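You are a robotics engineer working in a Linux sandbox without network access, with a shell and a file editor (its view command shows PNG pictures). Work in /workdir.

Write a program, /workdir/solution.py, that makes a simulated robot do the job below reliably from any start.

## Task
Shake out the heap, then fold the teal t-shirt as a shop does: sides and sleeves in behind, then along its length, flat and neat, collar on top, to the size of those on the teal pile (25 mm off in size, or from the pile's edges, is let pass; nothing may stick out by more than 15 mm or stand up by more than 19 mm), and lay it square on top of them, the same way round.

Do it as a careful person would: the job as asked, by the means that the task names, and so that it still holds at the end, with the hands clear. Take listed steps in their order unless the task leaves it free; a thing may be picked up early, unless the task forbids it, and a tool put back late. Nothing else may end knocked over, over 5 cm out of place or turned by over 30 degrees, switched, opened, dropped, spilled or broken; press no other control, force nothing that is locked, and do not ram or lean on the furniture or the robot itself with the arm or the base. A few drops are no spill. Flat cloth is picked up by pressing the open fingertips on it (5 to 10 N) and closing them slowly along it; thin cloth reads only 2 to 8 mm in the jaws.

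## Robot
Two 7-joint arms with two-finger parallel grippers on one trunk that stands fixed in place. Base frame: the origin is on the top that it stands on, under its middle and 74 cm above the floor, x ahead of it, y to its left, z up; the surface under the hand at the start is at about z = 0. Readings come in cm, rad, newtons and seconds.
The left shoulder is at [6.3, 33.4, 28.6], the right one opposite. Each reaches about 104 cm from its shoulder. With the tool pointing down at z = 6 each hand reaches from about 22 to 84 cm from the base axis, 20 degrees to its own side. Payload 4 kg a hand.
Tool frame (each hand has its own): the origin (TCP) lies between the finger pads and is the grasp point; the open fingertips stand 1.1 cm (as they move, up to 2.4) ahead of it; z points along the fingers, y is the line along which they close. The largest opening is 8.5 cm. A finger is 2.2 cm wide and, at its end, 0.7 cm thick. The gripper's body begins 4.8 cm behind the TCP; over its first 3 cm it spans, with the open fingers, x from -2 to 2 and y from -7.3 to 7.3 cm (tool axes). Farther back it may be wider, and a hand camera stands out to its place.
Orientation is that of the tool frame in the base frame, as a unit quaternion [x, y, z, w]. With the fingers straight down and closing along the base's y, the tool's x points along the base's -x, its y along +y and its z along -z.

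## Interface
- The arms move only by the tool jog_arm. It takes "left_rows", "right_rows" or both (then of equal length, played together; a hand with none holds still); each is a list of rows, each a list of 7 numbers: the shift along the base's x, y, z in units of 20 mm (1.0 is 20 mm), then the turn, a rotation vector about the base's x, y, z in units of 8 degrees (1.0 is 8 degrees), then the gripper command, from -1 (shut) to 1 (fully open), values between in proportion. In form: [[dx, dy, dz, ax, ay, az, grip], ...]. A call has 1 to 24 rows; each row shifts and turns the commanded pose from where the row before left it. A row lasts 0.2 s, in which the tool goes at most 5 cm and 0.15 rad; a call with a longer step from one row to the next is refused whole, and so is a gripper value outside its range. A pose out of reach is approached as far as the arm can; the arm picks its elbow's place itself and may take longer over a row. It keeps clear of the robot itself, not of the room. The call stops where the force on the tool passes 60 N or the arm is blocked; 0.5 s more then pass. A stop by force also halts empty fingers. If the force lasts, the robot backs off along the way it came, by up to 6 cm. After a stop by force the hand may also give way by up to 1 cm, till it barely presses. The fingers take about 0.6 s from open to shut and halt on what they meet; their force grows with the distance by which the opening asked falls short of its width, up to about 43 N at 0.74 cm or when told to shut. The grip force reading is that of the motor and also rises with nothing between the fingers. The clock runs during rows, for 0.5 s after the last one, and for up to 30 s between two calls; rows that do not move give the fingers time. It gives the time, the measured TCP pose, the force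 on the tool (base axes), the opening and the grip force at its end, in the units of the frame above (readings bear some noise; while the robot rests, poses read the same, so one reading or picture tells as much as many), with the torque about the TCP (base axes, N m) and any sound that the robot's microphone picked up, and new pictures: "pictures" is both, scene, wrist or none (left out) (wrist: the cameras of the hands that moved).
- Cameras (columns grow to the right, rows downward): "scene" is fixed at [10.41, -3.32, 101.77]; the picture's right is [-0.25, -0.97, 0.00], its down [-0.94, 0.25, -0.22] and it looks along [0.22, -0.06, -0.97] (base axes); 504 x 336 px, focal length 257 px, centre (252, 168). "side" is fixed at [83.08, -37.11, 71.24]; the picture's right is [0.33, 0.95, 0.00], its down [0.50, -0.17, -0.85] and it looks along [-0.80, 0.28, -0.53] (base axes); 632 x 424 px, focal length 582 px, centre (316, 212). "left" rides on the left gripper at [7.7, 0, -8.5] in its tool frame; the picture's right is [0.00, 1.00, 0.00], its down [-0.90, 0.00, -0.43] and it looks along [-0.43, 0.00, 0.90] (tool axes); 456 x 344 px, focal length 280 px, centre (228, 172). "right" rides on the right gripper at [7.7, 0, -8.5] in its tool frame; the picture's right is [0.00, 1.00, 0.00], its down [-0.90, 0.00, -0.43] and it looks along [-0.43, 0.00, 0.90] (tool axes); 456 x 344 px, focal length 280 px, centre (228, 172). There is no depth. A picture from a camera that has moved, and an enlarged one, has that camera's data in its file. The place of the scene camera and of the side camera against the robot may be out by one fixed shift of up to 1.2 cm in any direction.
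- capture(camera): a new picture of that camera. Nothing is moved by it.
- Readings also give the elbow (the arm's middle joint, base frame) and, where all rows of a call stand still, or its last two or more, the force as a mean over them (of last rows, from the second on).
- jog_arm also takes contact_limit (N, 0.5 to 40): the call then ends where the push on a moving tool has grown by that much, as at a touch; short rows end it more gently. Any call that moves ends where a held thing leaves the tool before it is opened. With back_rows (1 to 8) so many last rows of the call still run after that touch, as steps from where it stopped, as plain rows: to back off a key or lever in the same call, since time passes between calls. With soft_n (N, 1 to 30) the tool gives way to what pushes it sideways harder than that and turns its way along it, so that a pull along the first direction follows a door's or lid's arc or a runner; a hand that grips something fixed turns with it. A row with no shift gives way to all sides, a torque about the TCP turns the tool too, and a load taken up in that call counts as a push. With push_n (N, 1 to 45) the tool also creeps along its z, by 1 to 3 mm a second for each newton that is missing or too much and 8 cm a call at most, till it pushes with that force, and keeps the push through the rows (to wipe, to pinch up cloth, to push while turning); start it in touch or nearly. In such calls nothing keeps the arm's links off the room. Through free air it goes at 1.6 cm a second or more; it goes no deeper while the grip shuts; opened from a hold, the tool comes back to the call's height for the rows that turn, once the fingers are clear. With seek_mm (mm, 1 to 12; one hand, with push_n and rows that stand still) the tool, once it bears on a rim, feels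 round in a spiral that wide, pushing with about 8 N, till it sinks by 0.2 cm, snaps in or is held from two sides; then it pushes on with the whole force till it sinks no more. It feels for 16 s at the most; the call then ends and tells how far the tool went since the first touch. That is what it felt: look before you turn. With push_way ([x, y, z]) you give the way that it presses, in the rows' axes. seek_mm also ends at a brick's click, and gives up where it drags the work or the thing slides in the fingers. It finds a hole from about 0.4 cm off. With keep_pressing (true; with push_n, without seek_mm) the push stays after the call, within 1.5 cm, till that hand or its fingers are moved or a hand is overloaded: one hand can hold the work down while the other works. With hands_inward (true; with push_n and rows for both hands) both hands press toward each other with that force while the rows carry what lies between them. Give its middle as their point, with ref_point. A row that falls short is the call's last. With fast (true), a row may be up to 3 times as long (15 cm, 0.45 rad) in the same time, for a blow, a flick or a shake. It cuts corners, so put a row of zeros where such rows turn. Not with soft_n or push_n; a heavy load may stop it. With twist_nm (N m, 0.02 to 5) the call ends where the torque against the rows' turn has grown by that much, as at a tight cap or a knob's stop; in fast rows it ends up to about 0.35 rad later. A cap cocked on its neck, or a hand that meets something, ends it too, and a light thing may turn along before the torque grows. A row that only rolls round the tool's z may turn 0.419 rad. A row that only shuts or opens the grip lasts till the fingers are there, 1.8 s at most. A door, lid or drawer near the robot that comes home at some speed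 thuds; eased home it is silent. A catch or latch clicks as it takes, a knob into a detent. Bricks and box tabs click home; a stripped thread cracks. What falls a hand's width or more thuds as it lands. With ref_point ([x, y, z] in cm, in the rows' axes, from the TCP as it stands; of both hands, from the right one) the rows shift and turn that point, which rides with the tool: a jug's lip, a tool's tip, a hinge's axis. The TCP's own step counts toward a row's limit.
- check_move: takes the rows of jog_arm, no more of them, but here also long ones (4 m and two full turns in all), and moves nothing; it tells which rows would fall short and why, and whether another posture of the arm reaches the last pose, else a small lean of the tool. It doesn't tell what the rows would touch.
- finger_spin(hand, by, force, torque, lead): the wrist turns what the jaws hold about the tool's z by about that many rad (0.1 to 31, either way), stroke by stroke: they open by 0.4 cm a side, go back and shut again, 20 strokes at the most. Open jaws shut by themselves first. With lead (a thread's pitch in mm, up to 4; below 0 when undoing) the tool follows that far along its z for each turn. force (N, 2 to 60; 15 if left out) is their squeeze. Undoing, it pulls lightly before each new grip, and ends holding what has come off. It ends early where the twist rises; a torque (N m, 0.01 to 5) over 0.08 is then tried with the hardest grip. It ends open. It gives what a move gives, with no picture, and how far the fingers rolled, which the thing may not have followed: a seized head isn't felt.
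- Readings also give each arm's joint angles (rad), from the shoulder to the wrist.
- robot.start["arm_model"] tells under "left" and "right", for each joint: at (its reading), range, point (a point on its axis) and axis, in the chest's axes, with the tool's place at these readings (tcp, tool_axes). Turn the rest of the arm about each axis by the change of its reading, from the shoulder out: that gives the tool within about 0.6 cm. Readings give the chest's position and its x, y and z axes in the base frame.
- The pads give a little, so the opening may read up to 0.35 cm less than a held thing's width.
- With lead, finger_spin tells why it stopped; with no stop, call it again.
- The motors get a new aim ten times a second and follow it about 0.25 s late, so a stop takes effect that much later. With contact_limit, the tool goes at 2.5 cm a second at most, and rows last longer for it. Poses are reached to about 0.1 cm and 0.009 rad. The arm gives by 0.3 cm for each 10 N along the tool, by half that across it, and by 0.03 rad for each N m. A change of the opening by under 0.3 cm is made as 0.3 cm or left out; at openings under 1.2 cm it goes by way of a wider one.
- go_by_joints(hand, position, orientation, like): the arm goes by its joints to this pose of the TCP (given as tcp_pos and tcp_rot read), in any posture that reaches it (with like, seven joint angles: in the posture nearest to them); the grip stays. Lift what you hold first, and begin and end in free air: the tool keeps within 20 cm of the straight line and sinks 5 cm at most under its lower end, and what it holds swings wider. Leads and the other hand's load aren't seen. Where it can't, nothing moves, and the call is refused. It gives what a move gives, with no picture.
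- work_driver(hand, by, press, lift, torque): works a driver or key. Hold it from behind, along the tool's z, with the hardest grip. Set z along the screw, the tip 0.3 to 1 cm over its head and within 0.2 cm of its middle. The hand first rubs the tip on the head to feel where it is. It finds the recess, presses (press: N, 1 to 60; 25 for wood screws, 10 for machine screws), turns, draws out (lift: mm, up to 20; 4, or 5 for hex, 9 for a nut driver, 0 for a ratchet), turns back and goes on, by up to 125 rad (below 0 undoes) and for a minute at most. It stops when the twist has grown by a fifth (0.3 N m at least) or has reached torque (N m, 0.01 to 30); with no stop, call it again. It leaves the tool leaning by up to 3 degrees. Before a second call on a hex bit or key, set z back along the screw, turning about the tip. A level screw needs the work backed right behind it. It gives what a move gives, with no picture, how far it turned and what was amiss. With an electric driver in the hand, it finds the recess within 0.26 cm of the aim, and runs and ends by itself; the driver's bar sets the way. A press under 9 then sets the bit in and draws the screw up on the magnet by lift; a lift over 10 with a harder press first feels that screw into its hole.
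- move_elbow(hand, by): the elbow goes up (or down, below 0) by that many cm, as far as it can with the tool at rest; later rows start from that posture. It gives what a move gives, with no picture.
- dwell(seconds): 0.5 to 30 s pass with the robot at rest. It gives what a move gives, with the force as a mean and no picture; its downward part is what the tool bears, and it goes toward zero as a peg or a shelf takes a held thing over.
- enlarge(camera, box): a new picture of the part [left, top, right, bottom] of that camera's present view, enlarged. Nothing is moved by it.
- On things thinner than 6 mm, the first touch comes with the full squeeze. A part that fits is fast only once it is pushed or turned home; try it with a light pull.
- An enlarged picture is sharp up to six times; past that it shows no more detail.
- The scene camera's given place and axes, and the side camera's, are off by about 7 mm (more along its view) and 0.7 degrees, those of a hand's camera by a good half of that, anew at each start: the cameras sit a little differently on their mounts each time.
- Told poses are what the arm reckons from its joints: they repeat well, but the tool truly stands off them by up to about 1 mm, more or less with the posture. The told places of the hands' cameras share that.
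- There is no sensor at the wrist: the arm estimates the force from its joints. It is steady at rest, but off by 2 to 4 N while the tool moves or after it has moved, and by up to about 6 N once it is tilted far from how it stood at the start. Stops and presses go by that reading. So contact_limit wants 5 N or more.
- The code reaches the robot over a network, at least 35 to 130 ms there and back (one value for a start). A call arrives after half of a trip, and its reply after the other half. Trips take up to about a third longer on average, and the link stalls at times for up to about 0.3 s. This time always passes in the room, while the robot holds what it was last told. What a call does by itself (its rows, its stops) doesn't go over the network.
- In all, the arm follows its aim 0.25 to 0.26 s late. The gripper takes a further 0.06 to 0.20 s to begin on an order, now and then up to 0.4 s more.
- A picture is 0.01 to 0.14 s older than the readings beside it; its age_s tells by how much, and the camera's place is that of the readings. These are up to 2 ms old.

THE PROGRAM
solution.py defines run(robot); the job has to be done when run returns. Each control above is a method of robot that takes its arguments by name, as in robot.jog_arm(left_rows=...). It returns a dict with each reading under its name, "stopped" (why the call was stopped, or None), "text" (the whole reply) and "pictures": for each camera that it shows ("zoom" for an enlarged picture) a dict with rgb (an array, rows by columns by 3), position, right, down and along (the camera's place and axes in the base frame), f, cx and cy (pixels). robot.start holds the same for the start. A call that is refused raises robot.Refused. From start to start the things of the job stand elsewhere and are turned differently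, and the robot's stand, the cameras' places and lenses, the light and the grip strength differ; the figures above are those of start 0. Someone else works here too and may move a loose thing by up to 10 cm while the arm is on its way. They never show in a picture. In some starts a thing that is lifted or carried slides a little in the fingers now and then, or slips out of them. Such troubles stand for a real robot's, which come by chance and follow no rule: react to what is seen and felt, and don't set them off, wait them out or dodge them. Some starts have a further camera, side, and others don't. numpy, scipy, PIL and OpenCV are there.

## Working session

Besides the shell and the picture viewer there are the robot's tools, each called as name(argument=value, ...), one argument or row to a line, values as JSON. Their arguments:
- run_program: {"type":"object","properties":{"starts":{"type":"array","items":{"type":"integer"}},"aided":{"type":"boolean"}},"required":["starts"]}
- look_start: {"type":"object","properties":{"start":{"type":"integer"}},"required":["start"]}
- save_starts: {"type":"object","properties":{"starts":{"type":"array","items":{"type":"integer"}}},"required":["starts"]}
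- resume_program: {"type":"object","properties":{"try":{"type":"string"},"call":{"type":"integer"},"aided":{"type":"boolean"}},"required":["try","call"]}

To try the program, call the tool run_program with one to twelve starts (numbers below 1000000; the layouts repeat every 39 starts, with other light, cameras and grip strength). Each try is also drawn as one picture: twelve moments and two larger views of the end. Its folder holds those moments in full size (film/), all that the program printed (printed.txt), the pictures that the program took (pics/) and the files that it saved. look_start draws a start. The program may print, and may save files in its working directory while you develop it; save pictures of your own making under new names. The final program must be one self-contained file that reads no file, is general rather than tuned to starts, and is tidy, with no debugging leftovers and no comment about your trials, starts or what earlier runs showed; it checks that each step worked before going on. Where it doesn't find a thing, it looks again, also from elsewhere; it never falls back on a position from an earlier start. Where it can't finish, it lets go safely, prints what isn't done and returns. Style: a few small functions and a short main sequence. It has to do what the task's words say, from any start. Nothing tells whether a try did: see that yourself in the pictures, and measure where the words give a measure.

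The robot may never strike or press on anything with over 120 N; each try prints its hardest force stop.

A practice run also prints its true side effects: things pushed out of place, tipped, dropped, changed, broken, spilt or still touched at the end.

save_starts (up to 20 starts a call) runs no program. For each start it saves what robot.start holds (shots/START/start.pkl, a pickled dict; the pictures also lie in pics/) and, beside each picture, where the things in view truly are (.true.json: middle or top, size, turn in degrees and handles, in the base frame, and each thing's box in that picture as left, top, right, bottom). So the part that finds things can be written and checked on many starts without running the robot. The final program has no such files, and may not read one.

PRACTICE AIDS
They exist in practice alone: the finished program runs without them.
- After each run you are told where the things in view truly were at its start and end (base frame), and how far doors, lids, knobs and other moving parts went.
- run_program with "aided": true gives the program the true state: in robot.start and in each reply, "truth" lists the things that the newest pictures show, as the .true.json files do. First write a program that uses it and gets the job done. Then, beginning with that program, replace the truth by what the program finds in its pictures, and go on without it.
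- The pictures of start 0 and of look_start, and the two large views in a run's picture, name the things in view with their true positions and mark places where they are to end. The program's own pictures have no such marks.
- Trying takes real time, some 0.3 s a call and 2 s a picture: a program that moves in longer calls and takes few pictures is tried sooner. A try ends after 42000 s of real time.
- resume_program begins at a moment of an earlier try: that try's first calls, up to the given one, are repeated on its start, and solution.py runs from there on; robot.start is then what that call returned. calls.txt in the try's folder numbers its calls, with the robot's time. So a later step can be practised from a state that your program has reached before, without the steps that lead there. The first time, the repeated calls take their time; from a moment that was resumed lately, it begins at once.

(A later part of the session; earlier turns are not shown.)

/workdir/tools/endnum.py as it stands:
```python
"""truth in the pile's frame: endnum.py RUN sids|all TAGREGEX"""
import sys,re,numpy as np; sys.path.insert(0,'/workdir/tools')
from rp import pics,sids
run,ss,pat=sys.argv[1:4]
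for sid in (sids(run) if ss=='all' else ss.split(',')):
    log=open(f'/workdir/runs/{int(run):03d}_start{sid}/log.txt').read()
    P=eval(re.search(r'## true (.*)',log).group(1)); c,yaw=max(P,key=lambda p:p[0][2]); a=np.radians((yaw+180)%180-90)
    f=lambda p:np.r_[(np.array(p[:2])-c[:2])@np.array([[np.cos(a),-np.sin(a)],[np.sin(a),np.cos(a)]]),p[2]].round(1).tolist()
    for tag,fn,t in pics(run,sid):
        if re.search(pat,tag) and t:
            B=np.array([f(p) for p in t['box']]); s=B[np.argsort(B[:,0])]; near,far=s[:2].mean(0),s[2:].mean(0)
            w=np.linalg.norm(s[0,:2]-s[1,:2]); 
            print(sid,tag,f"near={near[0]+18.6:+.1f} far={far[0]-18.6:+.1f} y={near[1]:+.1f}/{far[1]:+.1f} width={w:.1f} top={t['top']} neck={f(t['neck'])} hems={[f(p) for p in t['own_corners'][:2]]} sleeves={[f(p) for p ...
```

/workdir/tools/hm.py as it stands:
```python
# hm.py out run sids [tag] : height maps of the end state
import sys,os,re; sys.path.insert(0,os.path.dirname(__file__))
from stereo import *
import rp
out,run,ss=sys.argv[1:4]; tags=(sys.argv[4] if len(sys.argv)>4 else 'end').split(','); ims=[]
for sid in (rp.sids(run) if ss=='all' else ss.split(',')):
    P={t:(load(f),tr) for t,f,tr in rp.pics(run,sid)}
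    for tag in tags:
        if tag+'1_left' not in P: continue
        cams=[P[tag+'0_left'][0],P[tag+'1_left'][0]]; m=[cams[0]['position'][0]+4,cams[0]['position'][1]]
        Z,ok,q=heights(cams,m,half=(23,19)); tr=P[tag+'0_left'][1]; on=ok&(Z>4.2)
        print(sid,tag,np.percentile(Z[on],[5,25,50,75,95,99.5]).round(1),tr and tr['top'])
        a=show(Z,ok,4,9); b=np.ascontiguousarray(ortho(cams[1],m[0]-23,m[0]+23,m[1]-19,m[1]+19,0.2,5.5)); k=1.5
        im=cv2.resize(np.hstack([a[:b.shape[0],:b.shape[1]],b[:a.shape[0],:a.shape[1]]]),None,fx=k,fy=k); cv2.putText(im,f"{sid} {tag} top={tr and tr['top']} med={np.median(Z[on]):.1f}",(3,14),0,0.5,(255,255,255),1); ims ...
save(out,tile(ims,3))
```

```bash
cd /workdir && sed -n 50,72p runs/018_start19/log.txt | cut -c1-260; echo; sed -n 60,110p runs/018_start2/log.txt | cut -c1-230
```

```text
41 take_shoulder/take/pinch/squeeze t=113.2 real=1634 | [22.66, 14.86, 12.98] F[0.2, 0.9, 1.4] w0.29/30.7 | [48.64, -22.75, 2.75] F[0.5, 0.4, 3.4] w0.25/31.1 
## regrip opening=0.5
## took widths=[29.0, 25.0] forces=[30.7, 31.1]
42 take_shoulder/move t=116.7 real=1696 | [44.05, 14.85, 60.42] F[-0.3, -0.7, -0.4] w0.29/30.5 | [43.9, -39.19, 58.44] F[0.2, 0.0, -0.3] w0.25/31.0 
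43 take_shoulder/stretch t=121.2 real=1768 | [44.0, 14.55, 60.28] F[0.2, -3.8, -1.4] w0.29/31.4 | [43.88, -47.4, 58.49] F[0.3, 2.4, -0.2] w0.25/30.1 STOP stopped in row 9 (right hand): the force on the tool changed by as much as was asked; the commanded pose n
44 draw_over_edge/move t=122.0 real=1783 | [45.98, 14.96, 59.53] F[-0.3, -2.5, -1.0] w0.29/30.7 | [46.11, -46.44, 58.01] F[-0.3, 2.8, 1.5] w0.25/30.6 
45 draw_over_edge/shake t=123.8 real=1816 | [46.03, 14.88, 59.55] F[0.0, -0.7, -1.3] w0.29/30.8 | [46.08, -46.47, 57.92] F[1.0, 1.3, -0.2] w0.25/31.2 
46 draw_over_edge/move t=129.3 real=1911 | [29.21, 14.91, 12.92] F[-0.5, -1.6, -0.1] w0.29/30.9 | [29.14, -46.44, 11.37] F[2.0, 2.8, 1.6] w0.25/31.0 
47 draw_over_edge/move t=130.9 real=1946 | [14.99, 14.88, 5.08] F[1.6, -0.1, 0.5] w0.29/30.4 | [15.02, -46.42, 3.58] F[0.7, 1.7, 2.1] w0.25/30.3 
48 draw_over_edge/release/set_grip t=132.9 real=1982 | [14.96, 14.83, 5.05] F[-1.9, 3.1, -1.3] w3.48/0.0 | [15.02, -46.41, 3.6] F[0.0, 0.3, 1.8] w3.55/0.1 
49 draw_over_edge/release/move t=135.3 real=2012 | [21.44, 14.88, 21.12] F[-1.1, 0.2, -0.6] w3.48/0.0 | [21.39, -46.44, 19.63] F[0.3, -0.3, 0.9] w3.55/0.1 
50 draw_over_edge/overview/move t=139.1 real=2015 | [41.96, 46.81, 38.04] F[0.1, -0.2, -1.5] w8.51/0.1 | [44.05, -24.99, 37.87] F[-0.2, -0.5, 1.9] w0.0/25.7 
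51 draw_over_edge/overview/look/move t=140.9 real=2017 | [41.93, 46.77, 38.02] F[0.2, 0.4, -1.7] w8.47/0.0 | [35.31, -17.24, 62.19] F[1.5, -1.2, 1.6] w0.0/24.5 
52 PIC draw_over_edge-overview_right [[8.7, 14.4, 1.6], [55.4, 15.0, 1.4], [63.4, -38.7, -5.5], [25.2, -36.9, 1.0]] neck [34.2, -50.6, 0.2] open 0.88 top 2.7 box [[14.0, -46.8, 2.4], [63.1, -42.3, -0.1], [55.4, 15.0, 1.4], [8.7, 14.4, 1.6]]
53 draw_over_edge/overview/go t=143.0 real=2019 | [41.94, 46.76, 38.02] F[0.3, 0.5, -1.6] w8.47/0.1 | [45.92, -40.06, 35.88] F[0.7, 0.4, 2.0] w0.0/25.0 
## collar neck=[33.9, -50.5, 0.0] heading=86.97 score=0.85 yellow=0.0
## line side=[56.3, 6.2, 0.0] shoulder=[54.5, -45.3, 0.0] hem=[53.4, 12.7, 0.0] length=58.05
54 take_far_line/take/pinch/move t=146.8 real=2022 | [53.43, 12.83, 8.97] F[-1.3, 0.9, 0.2] w5.0/0.0 | [54.58, -45.27, 8.93] F[-0.7, -0.2, 3.1] w5.04/0.0 
55 take_far_line/take/pinch/move t=148.7 real=2037 | [53.37, 12.8, 2.74] F[-0.1, -1.1, 2.8] w5.0/0.1 | [54.44, -45.27, 2.89] F[-0.1, 0.1, 1.3] w5.04/0.1 
56 take_far_line/take/pinch t=158.3 real=2241 | [53.33, 12.58, 2.65] F[-0.2, -1.3, 7.0] w0.61/5.8 | [54.52, -45.28, 2.61] F[0.0, 0.3, 6.8] w0.32/29.0 
57 take_far_line/take/pinch/squeeze t=164.6 real=2385 | [53.33, 12.58, 2.69] F[1.6, 0.1, 3.1] w0.55/3.5 | [54.52, -45.28, 2.61] F[-0.1, 0.3, 6.9] w0.32/28.9 
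## regrip opening=0.5
58 take_far_line/take/pinch/squeeze t=166.9 real=2439 | [53.33, 12.56, 2.69] F[1.1, 0.4, 3.4] w0.4/31.1 | [54.52, -45.28, 2.61] F[0.0, 0.4, 6.9] w0.32/29.4 

51 draw_over_edge/overview/go t=130.7 real=1670 | [41.99, 45.65, 37.9] F[0.0, 2.8, 0.1] w8.48/0.1 | [46.09, -40.06, 35.92] F[0.3, 0.5, 1.8] w0.0/24.2 
## collar neck=[34.2, -51.2, 0.0] heading=87.1 score=0.85 yellow=0.0
## line side=[56.6, 5.3, 0.0] shoulder=[54.7, -45.9, 0.0] hem=[53.7, 11.8, 0.0] length=57.74
52 take_far_line/take/pinch/move t=134.5 real=1673 | [53.69, 11.87, 8.9] F[-0.5, 1.1, 0.7] w5.0/0.1 | [54.53, -45.78, 8.98] F[-0.2, -1.0, 1.7] w5.05/0.1 
53 take_far_line/take/pinch/move t=135.8 real=1680 | [53.66, 11.82, 2.86] F[-1.4, 1.1, 1.9] w5.0/0.1 | [54.78, -45.91, 2.84] F[-0.4, -1.1, 0.4] w5.05/0.0 
54 take_far_line/take/pinch t=143.4 real=1842 | [53.67, 11.71, 2.66] F[-3.7, 0.6, 6.9] w0.68/3.3 | [54.93, -45.96, 2.62] F[-1.2, -1.2, 6.7] w0.32/29.8 
55 take_far_line/take/pinch/squeeze t=145.0 real=1880 | [53.66, 11.65, 2.69] F[-1.5, 0.8, 1.5] w0.35/30.2 | [54.93, -45.96, 2.62] F[-1.6, -0.9, 6.7] w0.32/29.6 
## regrip opening=0.5
## took widths=[35.0, 32.0] forces=[30.2, 29.6]
56 take_far_line/move t=148.4 real=1946 | [47.97, 12.28, 56.46] F[0.1, -1.6, 0.6] w0.35/30.3 | [47.8, -44.34, 56.61] F[-0.6, -1.8, -1.2] w0.32/29.6 
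57 draw_over_edge/move t=149.2 real=1958 | [46.07, 12.13, 57.99] F[-0.4, -1.2, -1.2] w0.35/29.8 | [46.07, -47.53, 57.91] F[1.4, 0.5, -0.3] w0.32/29.7 
58 draw_over_edge/shake t=150.9 real=1988 | [46.08, 12.14, 58.02] F[-0.9, -0.6, 1.0] w0.35/29.5 | [46.0, -47.54, 57.92] F[0.5, 0.5, 0.3] w0.32/30.5 
59 draw_over_edge/move t=157.1 real=2107 | [35.13, 12.13, 12.75] F[-0.2, -0.3, -0.5] w0.35/29.7 | [35.23, -47.49, 12.82] F[0.8, 0.5, 1.1] w0.32/29.8 
60 draw_over_edge/move t=159.6 real=2165 | [15.26, 12.17, 3.58] F[-0.7, 0.0, 0.0] w0.35/29.7 | [15.32, -47.56, 3.59] F[0.4, -1.7, 2.2] w0.32/30.3 
61 draw_over_edge/release/set_grip t=160.8 real=2187 | [15.16, 12.13, 3.56] F[-1.6, 1.8, 0.1] w3.56/0.1 | [15.27, -47.57, 3.57] F[0.0, -2.2, 1.7] w3.51/0.1 
62 draw_over_edge/release/move t=163.9 real=2209 | [21.63, 12.22, 19.54] F[-0.4, -0.2, 1.4] w3.56/0.0 | [21.65, -47.56, 19.56] F[0.4, -2.2, 0.0] w3.51/0.1 
63 draw_over_edge/overview/move t=167.7 real=2212 | [41.96, 45.66, 37.94] F[-0.3, 1.2, 0.0] w8.53/0.0 | [43.91, -25.01, 38.02] F[0.5, -1.8, 0.9] w0.0/22.8 
64 draw_over_edge/overview/look/move t=170.2 real=2214 | [41.96, 45.65, 37.94] F[-0.2, 1.2, 0.0] w8.53/0.2 | [35.47, -18.29, 62.03] F[0.2, -1.8, 0.1] w0.0/23.3 
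65 PIC draw_over_edge-overview_right [[57.8, 14.2, 0.2], [16.4, 14.1, 0.8], [27.4, -40.7, 1.0], [68.8, -39.9, -0.3]] neck [33.0, -52.4, 0.2] open 0.89 top 2.4 box [[13.5, -48.3, 1.5], [68.8, -39.9, -0.3], [57.8, 14.2, 0.2], [13.3,
66 draw_over_edge/overview/go t=173.1 real=2217 | [41.96, 45.65, 37.94] F[-0.3, 1.2, 0.0] w8.53/0.0 | [46.04, -39.94, 36.02] F[0.4, -0.6, 2.3] w0.0/23.2 
## collar neck=[33.6, -51.5, 0.0] heading=88.15 score=0.86 yellow=54.54
## line side=[58.4, 6.0, 0.0] shoulder=[47.4, -48.4, 0.0] hem=[48.0, 12.1, 0.0] length=60.46
67 take_far_line/take/pinch/move t=175.9 real=2220 | [47.96, 11.91, 8.86] F[-0.8, 0.9, -0.3] w5.05/0.0 | [47.38, -48.47, 8.77] F[-0.3, 0.2, 3.0] w5.05/0.1 
68 take_far_line/take/pinch/move t=177.8 real=2238 | [47.94, 12.09, 3.0] F[-0.6, 0.7, 0.0] w5.05/0.1 | [47.44, -48.4, 2.94] F[0.4, -1.5, 1.4] w5.05/0.0 
69 take_far_line/take/pinch t=181.4 real=2315 | [48.12, 12.12, 2.64] F[-0.5, 1.3, 6.8] w0.16/18.9 | [47.51, -48.39, 2.63] F[-0.2, -1.7, 6.9] w0.27/29.5 
## took widths=[16.0, 27.0] forces=[18.9, 29.5]
70 take_far_line/take/set_grip t=183.2 real=2359 | [48.13, 12.14, 2.6] F[-0.7, 0.7, 0.7] w6.05/0.1 | [47.5, -48.4, 2.63] F[0.0, -1.9, 6.9] w0.27/29.5 
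71 take_far_line/take/move t=184.9 real=2399 | [47.94, 12.11, 7.27] F[-0.8, 1.1, 0.6] w6.05/0.0 | [47.5, -48.4, 2.63] F[-0.1, -1.8, 6.8] w0.27/29.5 
72 take_far_line/take/pinch/move t=185.7 real=2417 | [47.96, 10.66, 8.73] F[0.6, 1.1, 1.6] w6.05/0.1 | [47.5, -48.4, 2.63] F[0.0, -1.7, 6.9] w0.27/29.3 
73 take_far_line/take/pinch/move t=187.0 real=2446 | [47.94, 10.54, 2.72] F[-1.6, 0.9, 0.3] w6.05/0.0 | [47.5, -48.4, 2.63] F[0.1, -1.9, 6.8] w0.27/29.3 
74 take_far_line/take/pinch t=194.6 real=2626 | [48.08, 10.5, 2.67] F[-0.8, 0.4, 6.8] w0.73/4.0 | [47.51, -48.4, 2.63] F[-0.1, -2.0, 6.8] w0.27/30.0 
75 take_far_line/take/pinch/squeeze t=196.7 real=2677 | [48.06, 10.46, 2.75] F[-0.8, 0.3, 0.0] w0.35/30.0 | [47.51, -48.4, 2.63] F[-0.1, -1.8, 6.9] w0.27/29.6 
## regrip opening=0.5
## took widths=[35.0, 27.0] forces=[30.0, 29.6]
76 take_far_line/move t=201.0 real=2758 | [47.81, 12.27, 56.4] F[-0.8, -1.2, 1.1] w0.35/29.9 | [47.89, -45.76, 56.66] F[0.1, -0.2, -0.3] w0.27/29.7 
77 draw_over_edge/move t=201.8 real=2771 | [45.98, 12.02, 58.08] F[-0.1, -3.0, 0.5] w0.35/29.5 | [46.09, -48.56, 57.91] F[0.4, 0.8, -0.8] w0.27/29.7 
78 draw_over_edge/shake t=203.5 real=2799 | [46.03, 12.07, 58.01] F[0.7, -1.5, 0.3] w0.35/29.9 | [46.0, -48.63, 57.96] F[0.7, 0.8, -0.7] w0.27/30.2 
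79 draw_over_edge/move t=208.9 real=2893 | [34.97, 12.22, 12.85] F[0.5, -0.7, -0.4] w0.32/29.3 | [35.02, -48.7, 12.81] F[0.9, -0.9, 2.8] w0.27/29.9 
80 draw_over_edge/move t=210.7 real=2931 | [15.24, 12.27, 3.64] F[0.2, -0.9, 2.0] w0.32/29.7 | [15.23, -48.65, 3.52] F[-0.3, -0.7, 3.1] w0.27/30.0 
81 draw_over_edge/release/set_grip t=211.9 real=2949 | [15.24, 12.25, 3.52] F[0.6, 1.5, 1.4] w3.51/0.1 | [15.23, -48.66, 3.54] F[-1.5, -1.5, 2.2] w3.48/0.0 
82 draw_over_edge/release/move t=214.3 real=2969 | [21.7, 12.21, 19.61] F[0.0, 0.9, 0.5] w3.51/0.0 | [21.61, -48.69, 19.54] F[-0.3, -0.4, 2.2] w3.48/0.0 
83 draw_over_edge/overview/move t=218.0 real=2972 | [41.9, 45.64, 38.04] F[-0.4, 0.5, 0.2] w8.53/0.1 | [43.92, -25.22, 38.05] F[0.9, -0.7, 1.1] w0.0/23.9 
84 draw_over_edge/overview/look/move t=220.6 real=2975 | [41.9, 45.65, 38.03] F[-0.8, 0.4, 0.3] w8.53/0.0 | [35.58, -18.17, 62.0] F[-1.1, -2.2, -0.9] w0.0/24.5 
85 PIC draw_over_edge-overview_right [[23.1, 14.2, 0.7], [49.1, 15.4, 0.2], [61.9, -38.3, 0.1], [34.1, -38.7, 1.0]] neck [27.0, -51.6, 0.2] open 0.75 top 2.2 box [[15.9, -51.7, 0.6], [61.9, -38.3, 0.1], [49.3, 15.3, 1.5], [13.9, 1
86 draw_over_edge/overview/go t=223.4 real=2978 | [41.9, 45.65, 38.03] F[-0.8, 0.5, 0.2] w8.53/0.0 | [45.99, -39.91, 36.0] F[0.5, -1.4, 1.4] w0.0/24.5 
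## collar neck=[27.3, -50.6, 0.0] heading=89.25 score=0.89 yellow=0.0
## half near=[-13.5, -14.8] grips=[[17.6, 32.9], [65.9, 19.6]]
87 fold_far_side/take/pinch/move t=226.9 real=2981 | [47.86, 13.0, 8.81] F[0.6, 0.4, 0.1] w5.05/0.0 | [60.41, -35.75, 8.92] F[2.5, -2.1, 1.2] w5.05/0.0 
88 fold_far_side/take/pinch/move t=229.1 real=2997 | [47.78, 12.7, 2.91] F[1.3, 1.0, -0.2] w5.05/0.1 | [60.43, -35.64, 2.9] F[1.2, -2.3, 1.1] w5.05/0.0 
89 fold_far_side/take/pinch t=232.3 real=3056 | [47.82, 12.56, 2.61] F[-1.2, 0.6, 7.2] w0.27/29.4 | [60.52, -35.65, 2.68] F[1.3, -1.6, 7.0] w0.24/25.3 
## took widths=[27.0, 24.0] forces=[29.4, 25.3]
```

```bash
cd /workdir && for r in 017 018; do for d in runs/${r}_start*; do echo "== $d $(head -1 $d/log.txt | grep -o "'half': [0-9.]*\|'taper': [0-9.]*\|'width': [0-9.]*\|'side_z': [0-9.]*\|'short': [0-9.]*" | tr '\n' ' ')"; grep -h "^## half\|^## strip\|^## packet" $d/log.txt | cut -c1-200; done; done; python tools/endnum.py 18 all 'pat0' | cut -c1-220
```

```text
== runs/017_start0 'side_z': 6.5 'short': 4.7 'width': 27.0 
## half near=[-12.6, -16.4] grips=[[14.1, 27.9], [66.4, 18.8]]
## strip widths=[25.9, 26.6, 26.8, 21.2, 29.0, 29.2] mids=[0.4, 0.4, 0.1, 3.8, -0.1, -0.4]
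## packet box={middle=[38.0, -12.0, 0.0] heading=83.02 length=36.77 width=30.68}
== runs/017_start12 'side_z': 7.5 'short': 4.0 'width': 27.0 
## half near=[-13.7, -16.7] grips=[[17.1, 30.4], [65.7, 18.7]]
## strip widths=[25.3, 25.9, 26.2, 19.3, 27.4, 27.1] mids=[-0.7, -0.7, -0.8, 2.7, -1.5, -1.7]
== runs/017_start13 'side_z': 6.5 'short': 4.7 'width': 27.0 
## half near=[-14.2, -17.0] grips=[[18.4, 33.1], [66.6, 19.2]]
## strip widths=[26.7, 27.2, 27.4, 21.0, 27.7, 27.7] mids=[-0.5, -0.2, -0.3, 2.8, -1.1, -1.3]
## packet box={middle=[41.8, -15.3, 0.0] heading=88.67 length=37.59 width=29.15}
== runs/017_start19 'side_z': 5.2 'short': 4.3 'width': 27.0 
## half near=[-14.1, -17.0] grips=[[17.1, 32.4], [66.6, 18.6]]
## strip widths=[26.1, 26.2, 26.8, 13.3, 27.4, 27.1] mids=[-0.6, -0.7, -0.7, 5.8, -1.6, -1.8]
== runs/017_start2 'side_z': 6.5 'short': 4.7 'width': 27.0 
## half near=[-14.2, -17.0] grips=[[18.3, 32.9], [65.8, 18.9]]
## strip widths=[26.8, 27.4, 27.7, 15.4, 28.9, 28.9] mids=[-0.5, -0.5, -0.8, 5.1, -1.5, -1.9]
## packet box={middle=[37.0, -11.3, 0.0] heading=83.83 length=35.16 width=29.87}
== runs/017_start21 'side_z': 4.1 'short': 4.0 'width': 27.0 
## half near=[-14.5, -18.4] grips=[[14.6, 28.9], [66.0, 18.4]]
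## strip widths=[27.8, 28.3, 28.0, 16.6, 29.6, 29.3] mids=[-0.5, -0.5, -0.8, 5.0, -2.0, -2.2]
## packet box={middle=[40.7, -18.0, 0.0] heading=84.29 length=37.08 width=30.66}
== runs/017_start23 'side_z': 5.2 'short': 4.3 'width': 27.0 
## half near=[-14.2, -18.7] grips=[[18.8, 33.1], [67.0, 17.6]]
## strip widths=[26.9, 26.6, 26.9, 27.5, 27.2, 27.2] mids=[0.1, -0.3, -0.4, -1.5, -2.2, -2.8]
## packet box={middle=[43.4, -19.4, 0.0] heading=89.27 length=36.1 width=28.49}
== runs/017_start25 'side_z': 4.1 'short': 4.0 'width': 27.0 
## half near=[-14.5, -18.6] grips=[[18.3, 32.7], [67.1, 18.3]]
## strip widths=[28.1, 28.6, 28.9, 15.7, 29.2, 29.5] mids=[-0.1, -0.5, -0.8, 4.9, -2.2, -2.5]
## packet box={middle=[41.7, -7.9, 0.0] heading=83.39 length=37.02 width=30.99}
== runs/017_start30 'side_z': 4.1 'short': 4.0 'width': 27.0 
## half near=[-14.8, -17.3] grips=[[18.4, 32.5], [66.1, 19.0]]
## strip widths=[27.8, 27.8, 27.8, 28.3, 28.0, 27.4] mids=[-0.4, -0.6, -0.6, -1.6, -1.7, -2.0]
## packet box={middle=[43.1, -8.4, 0.0] heading=86.42 length=36.98 width=29.7}
== runs/017_start6 'side_z': 5.2 'short': 4.3 'width': 27.0 
## half near=[-14.4, -16.8] grips=[[18.2, 33.0], [66.0, 19.5]]
## strip widths=[28.0, 27.7, 27.7, 17.2, 29.2, 29.5] mids=[-0.4, -0.8, -0.9, 4.2, -1.5, -1.7]
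## packet box={middle=[39.0, -9.6, 0.0] heading=85.71 length=38.81 width=31.02}
== runs/017_start7 'side_z': 5.2 'short': 4.3 'width': 27.0 
## half near=[-13.5, -16.5] grips=[[17.8, 32.6], [65.1, 17.4]]
## strip widths=[26.8, 26.8, 27.7, 28.3, 29.3, 29.8] mids=[0.3, 0.1, -0.0, -1.1, -0.9, -1.2]
## packet box={middle=[40.4, -4.4, 0.0] heading=84.43 length=35.2 width=31.14}
== runs/017_start8 'side_z': 7.5 'short': 4.0 'width': 27.0 
## half near=[-14.6, -19.0] grips=[[18.8, 33.4], [66.3, 18.6]]
## strip widths=[25.7, 26.6, 20.5, 27.0, 26.7, 26.3] mids=[-1.3, -1.4, 1.4, -2.7, -3.0, -3.6]
== runs/018_start0 'side_z': 4.5 'short': 4.1 'half': 13.7 'taper': 2.0 'width': 26.6 
## half near=[-11.8, -14.3] grips=[[14.8, 28.6], [65.7, 18.7]]
## strip widths=[24.7, 24.7, 24.7, 23.2, 23.2] mids=[0.3, 0.1, -0.1, -2.0, -2.6]
## packet box={middle=[36.5, -14.1, 0.0] heading=81.53 length=34.43 width=25.85}
== runs/018_start12 'side_z': 4.5 'short': 4.1 'half': 13.7 'taper': 2.0 'width': 26.6 
## half near=[-12.7, -13.3] grips=[[18.0, 31.8], [65.7, 19.6]]
## strip widths=[25.6, 25.9, 25.9, 24.9, 24.4] mids=[0.2, 0.4, 0.2, -0.4, -0.7]
## packet box={middle=[40.1, -8.2, 0.0] heading=82.79 length=35.8 width=26.98}
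== runs/018_start13 'side_z': 4.5 'short': 4.1 'half': 13.7 'taper': 1.3 'width': 26.6 
## half near=[-13.9, -15.6] grips=[[18.9, 32.8], [66.5, 18.8]]
## strip widths=[26.8, 26.8, 26.5, 26.5, 25.9] mids=[-0.2, -0.4, -0.4, -1.4, -1.9]
## packet box={middle=[38.9, -17.9, 0.0] heading=84.81 length=35.77 width=28.17}
== runs/018_start19 'side_z': 4.5 'short': 4.1 'half': 13.7 'taper': 1.3 'width': 26.6 
== runs/018_start2 'side_z': 4.5 'short': 4.1 'half': 13.7 'taper': 1.3 'width': 26.6 
## half near=[-13.5, -14.8] grips=[[17.6, 32.9], [65.9, 19.6]]
== runs/018_start21 'side_z': 4.5 'short': 4.1 'half': 13.7 'taper': 2.0 'width': 26.6 
## half near=[-13.7, -14.7] grips=[[15.2, 29.8], [65.7, 18.7]]
## strip widths=[26.8, 26.8, 26.8, 25.9, 26.2] mids=[0.1, 0.1, 0.1, -0.5, -1.3]
## packet box={middle=[36.9, -19.0, 0.0] heading=84.47 length=35.29 width=28.0}
== runs/018_start23 'side_z': 4.5 'short': 4.1 'half': 13.7 'taper': 2.0 'width': 26.6 
## half near=[-13.0, -17.0] grips=[[19.0, 32.8], [67.3, 16.3]]
## strip widths=[25.1, 23.8, 23.5, 23.8, 23.5] mids=[0.5, -0.3, -0.4, -1.0, -1.4]
## packet box={middle=[40.4, -16.9, 0.0] heading=86.28 length=33.67 width=25.43}
== runs/018_start25 'side_z': 4.5 'short': 4.1 'half': 13.7 'taper': 1.3 'width': 26.6 
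## half near=[-14.4, -17.5] grips=[[19.2, 33.6], [66.9, 18.1]]
## strip widths=[25.9, 25.9, 25.9, 26.3, 25.9] mids=[-0.8, -1.0, -0.8, -1.1, -1.4]
## packet box={middle=[38.7, -8.4, 0.0] heading=81.87 length=34.79 width=27.49}
== runs/018_start30 'side_z': 4.5 'short': 4.1 'half': 13.7 'taper': 2.0 'width': 26.6 
## half near=[-13.5, -13.8] grips=[[18.4, 33.1], [65.6, 19.8]]
## strip widths=[25.9, 26.2, 25.6, 23.6, 23.5] mids=[-0.3, -0.2, 0.0, -0.6, -1.0]
## packet box={middle=[40.8, -9.2, 0.0] heading=84.94 length=36.19 width=27.02}
== runs/018_start6 'side_z': 4.5 'short': 4.1 'half': 13.7 'taper': 2.0 'width': 26.6 
## half near=[-13.8, -15.3] grips=[[17.7, 33.1], [66.0, 19.7]]
## strip widths=[26.2, 26.5, 26.5, 25.0, 24.7] mids=[-0.5, -0.7, -0.7, -1.6, -2.4]
## packet box={middle=[38.7, -9.7, 0.0] heading=81.87 length=36.19 width=28.17}
== runs/018_start7 'side_z': 4.5 'short': 4.1 'half': 13.7 'taper': 2.7 'width': 26.6 
## half near=[-13.3, -13.8] grips=[[18.2, 32.3], [65.0, 18.6]]
## strip widths=[24.8, 25.1, 24.1, 22.7, 22.3] mids=[-0.2, 0.2, 0.6, 0.6, 0.9]
## packet box={middle=[40.0, -6.6, 0.0] heading=80.33 length=34.11 width=26.05}
== runs/018_start8 'side_z': 4.5 'short': 4.1 'half': 13.7 'taper': 2.7 'width': 26.6 
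## half near=[-13.7, -16.3] grips=[[19.0, 33.5], [66.9, 17.5]]
## strip widths=[23.8, 24.1, 24.1, 23.5, 23.8] mids=[-1.1, -1.3, -1.1, -1.6, -2.1]
## packet box={middle=[38.0, -9.5, 0.0] heading=82.41 length=34.95 width=25.55}
0 pat0_left near=+3.5 far=-1.1 y=+0.5/+0.8 width=25.6 top=7.5 neck=[-15.4, 0.3, 4.1] hems=[[-10.4, -3.9, 4.1], [-11.0, 7.6, 4.7]] sleeves=[[-8.4, 7.7, 5.0], [-7.3, 7.6, 6.2]]
6 pat0_left near=+4.5 far=+1.2 y=-1.2/+1.3 width=26.5 top=8.3 neck=[-15.3, -0.0, 4.1] hems=[[-9.2, -7.0, 4.1], [-9.4, 10.2, 4.2]] sleeves=[[-7.4, 3.5, 6.3], [-6.1, 2.4, 6.4]]
7 pat0_left near=+5.7 far=-0.9 y=-0.5/+0.2 width=29.8 top=8.0 neck=[-14.5, -3.3, 4.1] hems=[[-11.8, -4.7, 4.8], [-11.4, 12.0, 4.4]] sleeves=[[-6.0, -0.2, 5.5], [-6.9, 2.3, 6.2]]
8 pat0_left near=+5.7 far=+1.3 y=-2.2/-0.2 width=25.3 top=8.3 neck=[-14.2, -2.0, 4.1] hems=[[-8.0, -5.2, 4.3], [-7.7, 11.6, 5.5]] sleeves=[[-4.5, -6.7, 5.2], [-5.6, 3.6, 4.9]]
12 pat0_left near=+3.3 far=+0.1 y=+0.5/+1.1 width=25.4 top=7.6 neck=[-15.9, -0.1, 4.1] hems=[[-7.7, -5.2, 4.1], [-8.1, 14.1, 4.0]] sleeves=[[-4.2, 2.6, 4.4], [-6.1, 6.9, 6.5]]
13 pat0_left near=+6.8 far=+1.8 y=-0.2/-0.4 width=27.4 top=7.9 neck=[-13.6, 0.3, 4.1] hems=[[-7.3, -8.7, 4.1], [-6.8, 10.8, 4.1]] sleeves=[[-4.5, 0.5, 5.4], [-4.2, 3.1, 6.2]]
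21 pat0_left near=+5.0 far=+0.1 y=-0.2/+0.5 width=27.2 top=8.2 neck=[-14.8, -0.3, 4.1] hems=[[-8.5, -7.4, 4.1], [-6.6, 10.6, 4.2]] sleeves=[[-4.0, 1.9, 4.5], [-7.2, 2.1, 4.8]]
23 pat0_left near=+7.6 far=-0.2 y=-0.5/-0.5 width=30.1 top=8.2 neck=[-13.0, -2.3, 4.1] hems=[[-12.7, -6.4, 4.2], [-11.9, 10.3, 4.1]] sleeves=[[-5.6, -1.6, 5.6], [-4.5, 3.2, 5.6]]
25 pat0_left near=+4.7 far=-0.2 y=-1.0/+0.5 width=28.4 top=7.7 neck=[-15.5, -1.3, 4.1] hems=[[-8.7, -10.4, 4.1], [-5.4, 16.2, 1.0]] sleeves=[[-6.3, -3.0, 4.7], [-7.3, -1.0, 5.3]]
30 pat0_left near=+5.9 far=+1.3 y=-1.0/+0.1 width=25.3 top=7.9 neck=[-14.8, -0.9, 4.1] hems=[[-5.8, -3.1, 4.6], [-6.5, 8.3, 4.4]] sleeves=[[-3.6, -3.7, 5.0], [-6.0, 2.9, 5.7]]
```

```bash
cd /workdir && cat tools/rp.py tools/nth.py tools/common.py; python tools/hm.py view/a.png 17 all pat; python tools/hm.py view/b.png 18 all pat
```

```text
import sys,glob,os,re,json; sys.path.insert(0,os.path.dirname(__file__))
from common import *
def pics(run,sid):
    d=f'/workdir/runs/{int(run):03d}_start{sid}'
    files=sorted(f for f in glob.glob(d+'/pics/*.png') if not os.path.basename(f).startswith('000'))
    files.sort(key=lambda f:int(os.path.basename(f).split('_')[0]))
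    lines=[l for l in open(d+'/log.txt') if ' PIC ' in l]
    out=[]
    for f,l in zip(files,lines):
        m=re.match(r'(\d+) PIC (\S+) ?(.*)',l.strip()); t=None
        if m.group(3):
            mm=re.match(r'(\[\[.*?\]\]) neck (\[.*?\]) open (\S+) top (\S+) box (\[\[.*\]\])',m.group(3))
            if mm: t=dict(own_corners=json.loads(mm.group(1)),neck=json.loads(mm.group(2)),open=float(mm.group(3)),top=float(mm.group(4)),box=json.loads(mm.group(5)))
        out.append((m.group(2),f,t))
    return out
def sids(run): return sorted(int(f.split('start')[-1]) for f in glob.glob(f'/workdir/runs/{int(run):03d}_start*'))
if __name__=='__main__':
    # rp.py out ncol scale mode run sids(,|all) tagregex
    out,n,sc,mode,run,ss,pat=sys.argv[1],int(sys.argv[2]),float(sys.argv[3]),sys.argv[4],sys.argv[5],sys.argv[6],sys.argv[7]
    ims=[]
    for sid in (sids(run) if ss=='all' else ss.split(',')):
        for tag,f,t in pics(run,sid):
            if not re.search(pat,tag): continue
            c=load(f); pts=(t['own_corners']+[t['neck']]) if t else []
            if mode=='ortho':
                res=0.25/sc; im=ortho(c,0,85,-75,35,res); uv=[((35-p[1])/res,(85-p[0])/res) for p in pts]; im=grid(im,85,35,res)
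            else:
                k=sc*456/c['rgb'].shape[1]
                im=np.ascontiguousarray(cv2.resize(c['rgb'],None,fx=k,fy=k,interpolation=cv2.INTER_AREA if k<1 else cv2.INTER_CUBIC)); uv=[project(c,p)*k for p in pts]
            for i,p in enumerate(uv):
                if np.abs(p).max()<3000: cv2.circle(im,(int(p[0]),int(p[1])),2,[(255,0,0),(255,128,0),(255,0,255),(80,80,255),(255,255,255)][i],-1)
            cv2.putText(im,f"{sid} {tag} top={t['top'] if t else ''}",(3,14),0,0.45,(255,255,0),1)
            ims.append(im)
    save(out,tile(ims,n))
# nth.py out ncol scale run sids tagregex index [crop l,t,r,b]
import sys,os,re; sys.path.insert(0,os.path.dirname(__file__))
from rp import *
out,n,sc,run,ss,pat,idx=sys.argv[1],int(sys.argv[2]),float(sys.argv[3]),sys.argv[4],sys.argv[5],sys.argv[6],int(sys.argv[7])
crop=list(map(float,sys.argv[8].split(','))) if len(sys.argv)>8 else (0,0,1,1)
ims=[]
for sid in (sids(run) if ss=='all' else ss.split(',')):
    L=[p for p in pics(run,sid) if re.search(pat,p[0])]
    if not L or idx>=len(L): continue
    tag,f,t=L[idx]; c=load(f); k=sc*456/c['rgb'].shape[1]
    im=np.ascontiguousarray(cv2.resize(c['rgb'],None,fx=k,fy=k,interpolation=cv2.INTER_AREA if k<1 else cv2.INTER_CUBIC))
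    for i,p in enumerate(project(c,p)*k for p in ((t['own_corners']+[t['neck']]) if t else [])):
        if np.abs(p).max()<3000: cv2.circle(im,(int(p[0]),int(p[1])),2,[(255,0,0),(255,128,0),(255,0,255),(80,80,255),(255,255,255)][i],-1)
    h,w=im.shape[:2]; im=np.ascontiguousarray(im[int(crop[1]*h):int(crop[3]*h),int(crop[0]*w):int(crop[2]*w)])
    cv2.putText(im,f"{sid} {tag[-22:]} top={t['top'] if t else ''}",(3,14),0,0.45,(255,255,0),1); ims.append(im)
save(out,tile(ims,n))
import pickle, numpy as np, cv2, json
def project(cam,P):
    P=np.asarray(P,float)-np.asarray(cam['position'])
    z=P@np.asarray(cam['along'])
    z=np.where(z>1e-3,z,1e-3)
    return np.stack([cam['cx']+cam['f']*(P@np.asarray(cam['right']))/z, cam['cy']+cam['f']*(P@np.asarray(cam['down']))/z],-1)
def ortho(cam,x0=-30,x1=90,y0=-100,y1=80,res=0.4,z=0):
    xs=np.arange(x1,x0,-res); ys=np.arange(y1,y0,-res)
    X,Y=np.meshgrid(xs,ys,indexing='ij')
    uv=project(cam,np.stack([X,Y,X*0+z],-1)).astype(np.float32)-0.5
    return cv2.remap(cam['rgb'],uv[...,0],uv[...,1],cv2.INTER_LINEAR)
def grid(im,x1=90,y1=80,res=0.4,step=20):
    im=im.copy()
    for x in range(-200,200,step):
        r=int((x1-x)/res)
        if 0<=r<im.shape[0]:
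            im[r,::4]=(255,0,0); cv2.putText(im,str(x),(0,r),0,0.35,(255,255,0),1)
    for y in range(-200,200,step):
        c=int((y1-y)/res)
        if 0<=c<im.shape[1]:
            im[::4,c]=(255,0,0); cv2.putText(im,str(y),(c,10),0,0.35,(255,255,0),1)
    return im
def tile(ims,n):
    h=max(i.shape[0] for i in ims); w=max(i.shape[1] for i in ims)
    o=[]
    for i in ims:
        a=np.zeros((h,w,3),np.uint8); a[:i.shape[0],:i.shape[1]]=i; o.append(a)
    while len(o)%n: o.append(o[0]*0)
    return np.vstack([np.hstack(o[i:i+n]) for i in range(0,len(o),n)])
def save(p,im): cv2.imwrite(p,np.ascontiguousarray(im[...,::-1]))
def load(p):
    c=json.load(open(p[:-4]+'.json')); c={k:(np.array(v) if isinstance(v,list) else v) for k,v in c.items()}
    c['rgb']=np.ascontiguousarray(cv2.imread(p)[...,::-1]); return c
0 pat [5.  5.6 6.2 6.6 7.  7.2] 7.0
2 pat [4.6 5.4 5.8 6.4 6.8 7.2] 7.7
6 pat [4.6 5.2 6.  6.4 7.  7.2] 7.3
23 pat [4.8 5.4 5.8 6.4 6.8 7. ] 7.3
25 pat [4.8 5.4 5.8 6.2 6.6 7. ] 7.2
0 pat [5.6 5.8 6.4 7.  7.4 7.8] 7.5
6 pat [4.8 5.6 6.2 6.8 8.  8.4] 8.3
7 pat [5.  5.4 5.8 6.4 7.2 7.4] 8.0
8 pat [ 4.8  5.8  6.4  7.   7.8 11.4] 8.3
12 pat [4.8 5.4 5.8 6.2 7.  7.2] 7.6
13 pat [4.6 5.8 6.6 7.  7.6 8.2] 7.9
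21 pat [4.6 5.8 6.6 7.  7.6 7.8] 8.2
23 pat [5.2 6.  6.4 6.6 7.2 7.6] 8.2
25 pat [4.6 5.6 6.2 6.6 7.2 7.4] 7.7
30 pat [5.2 5.8 6.2 6.8 7.4 7.6] 7.9
```

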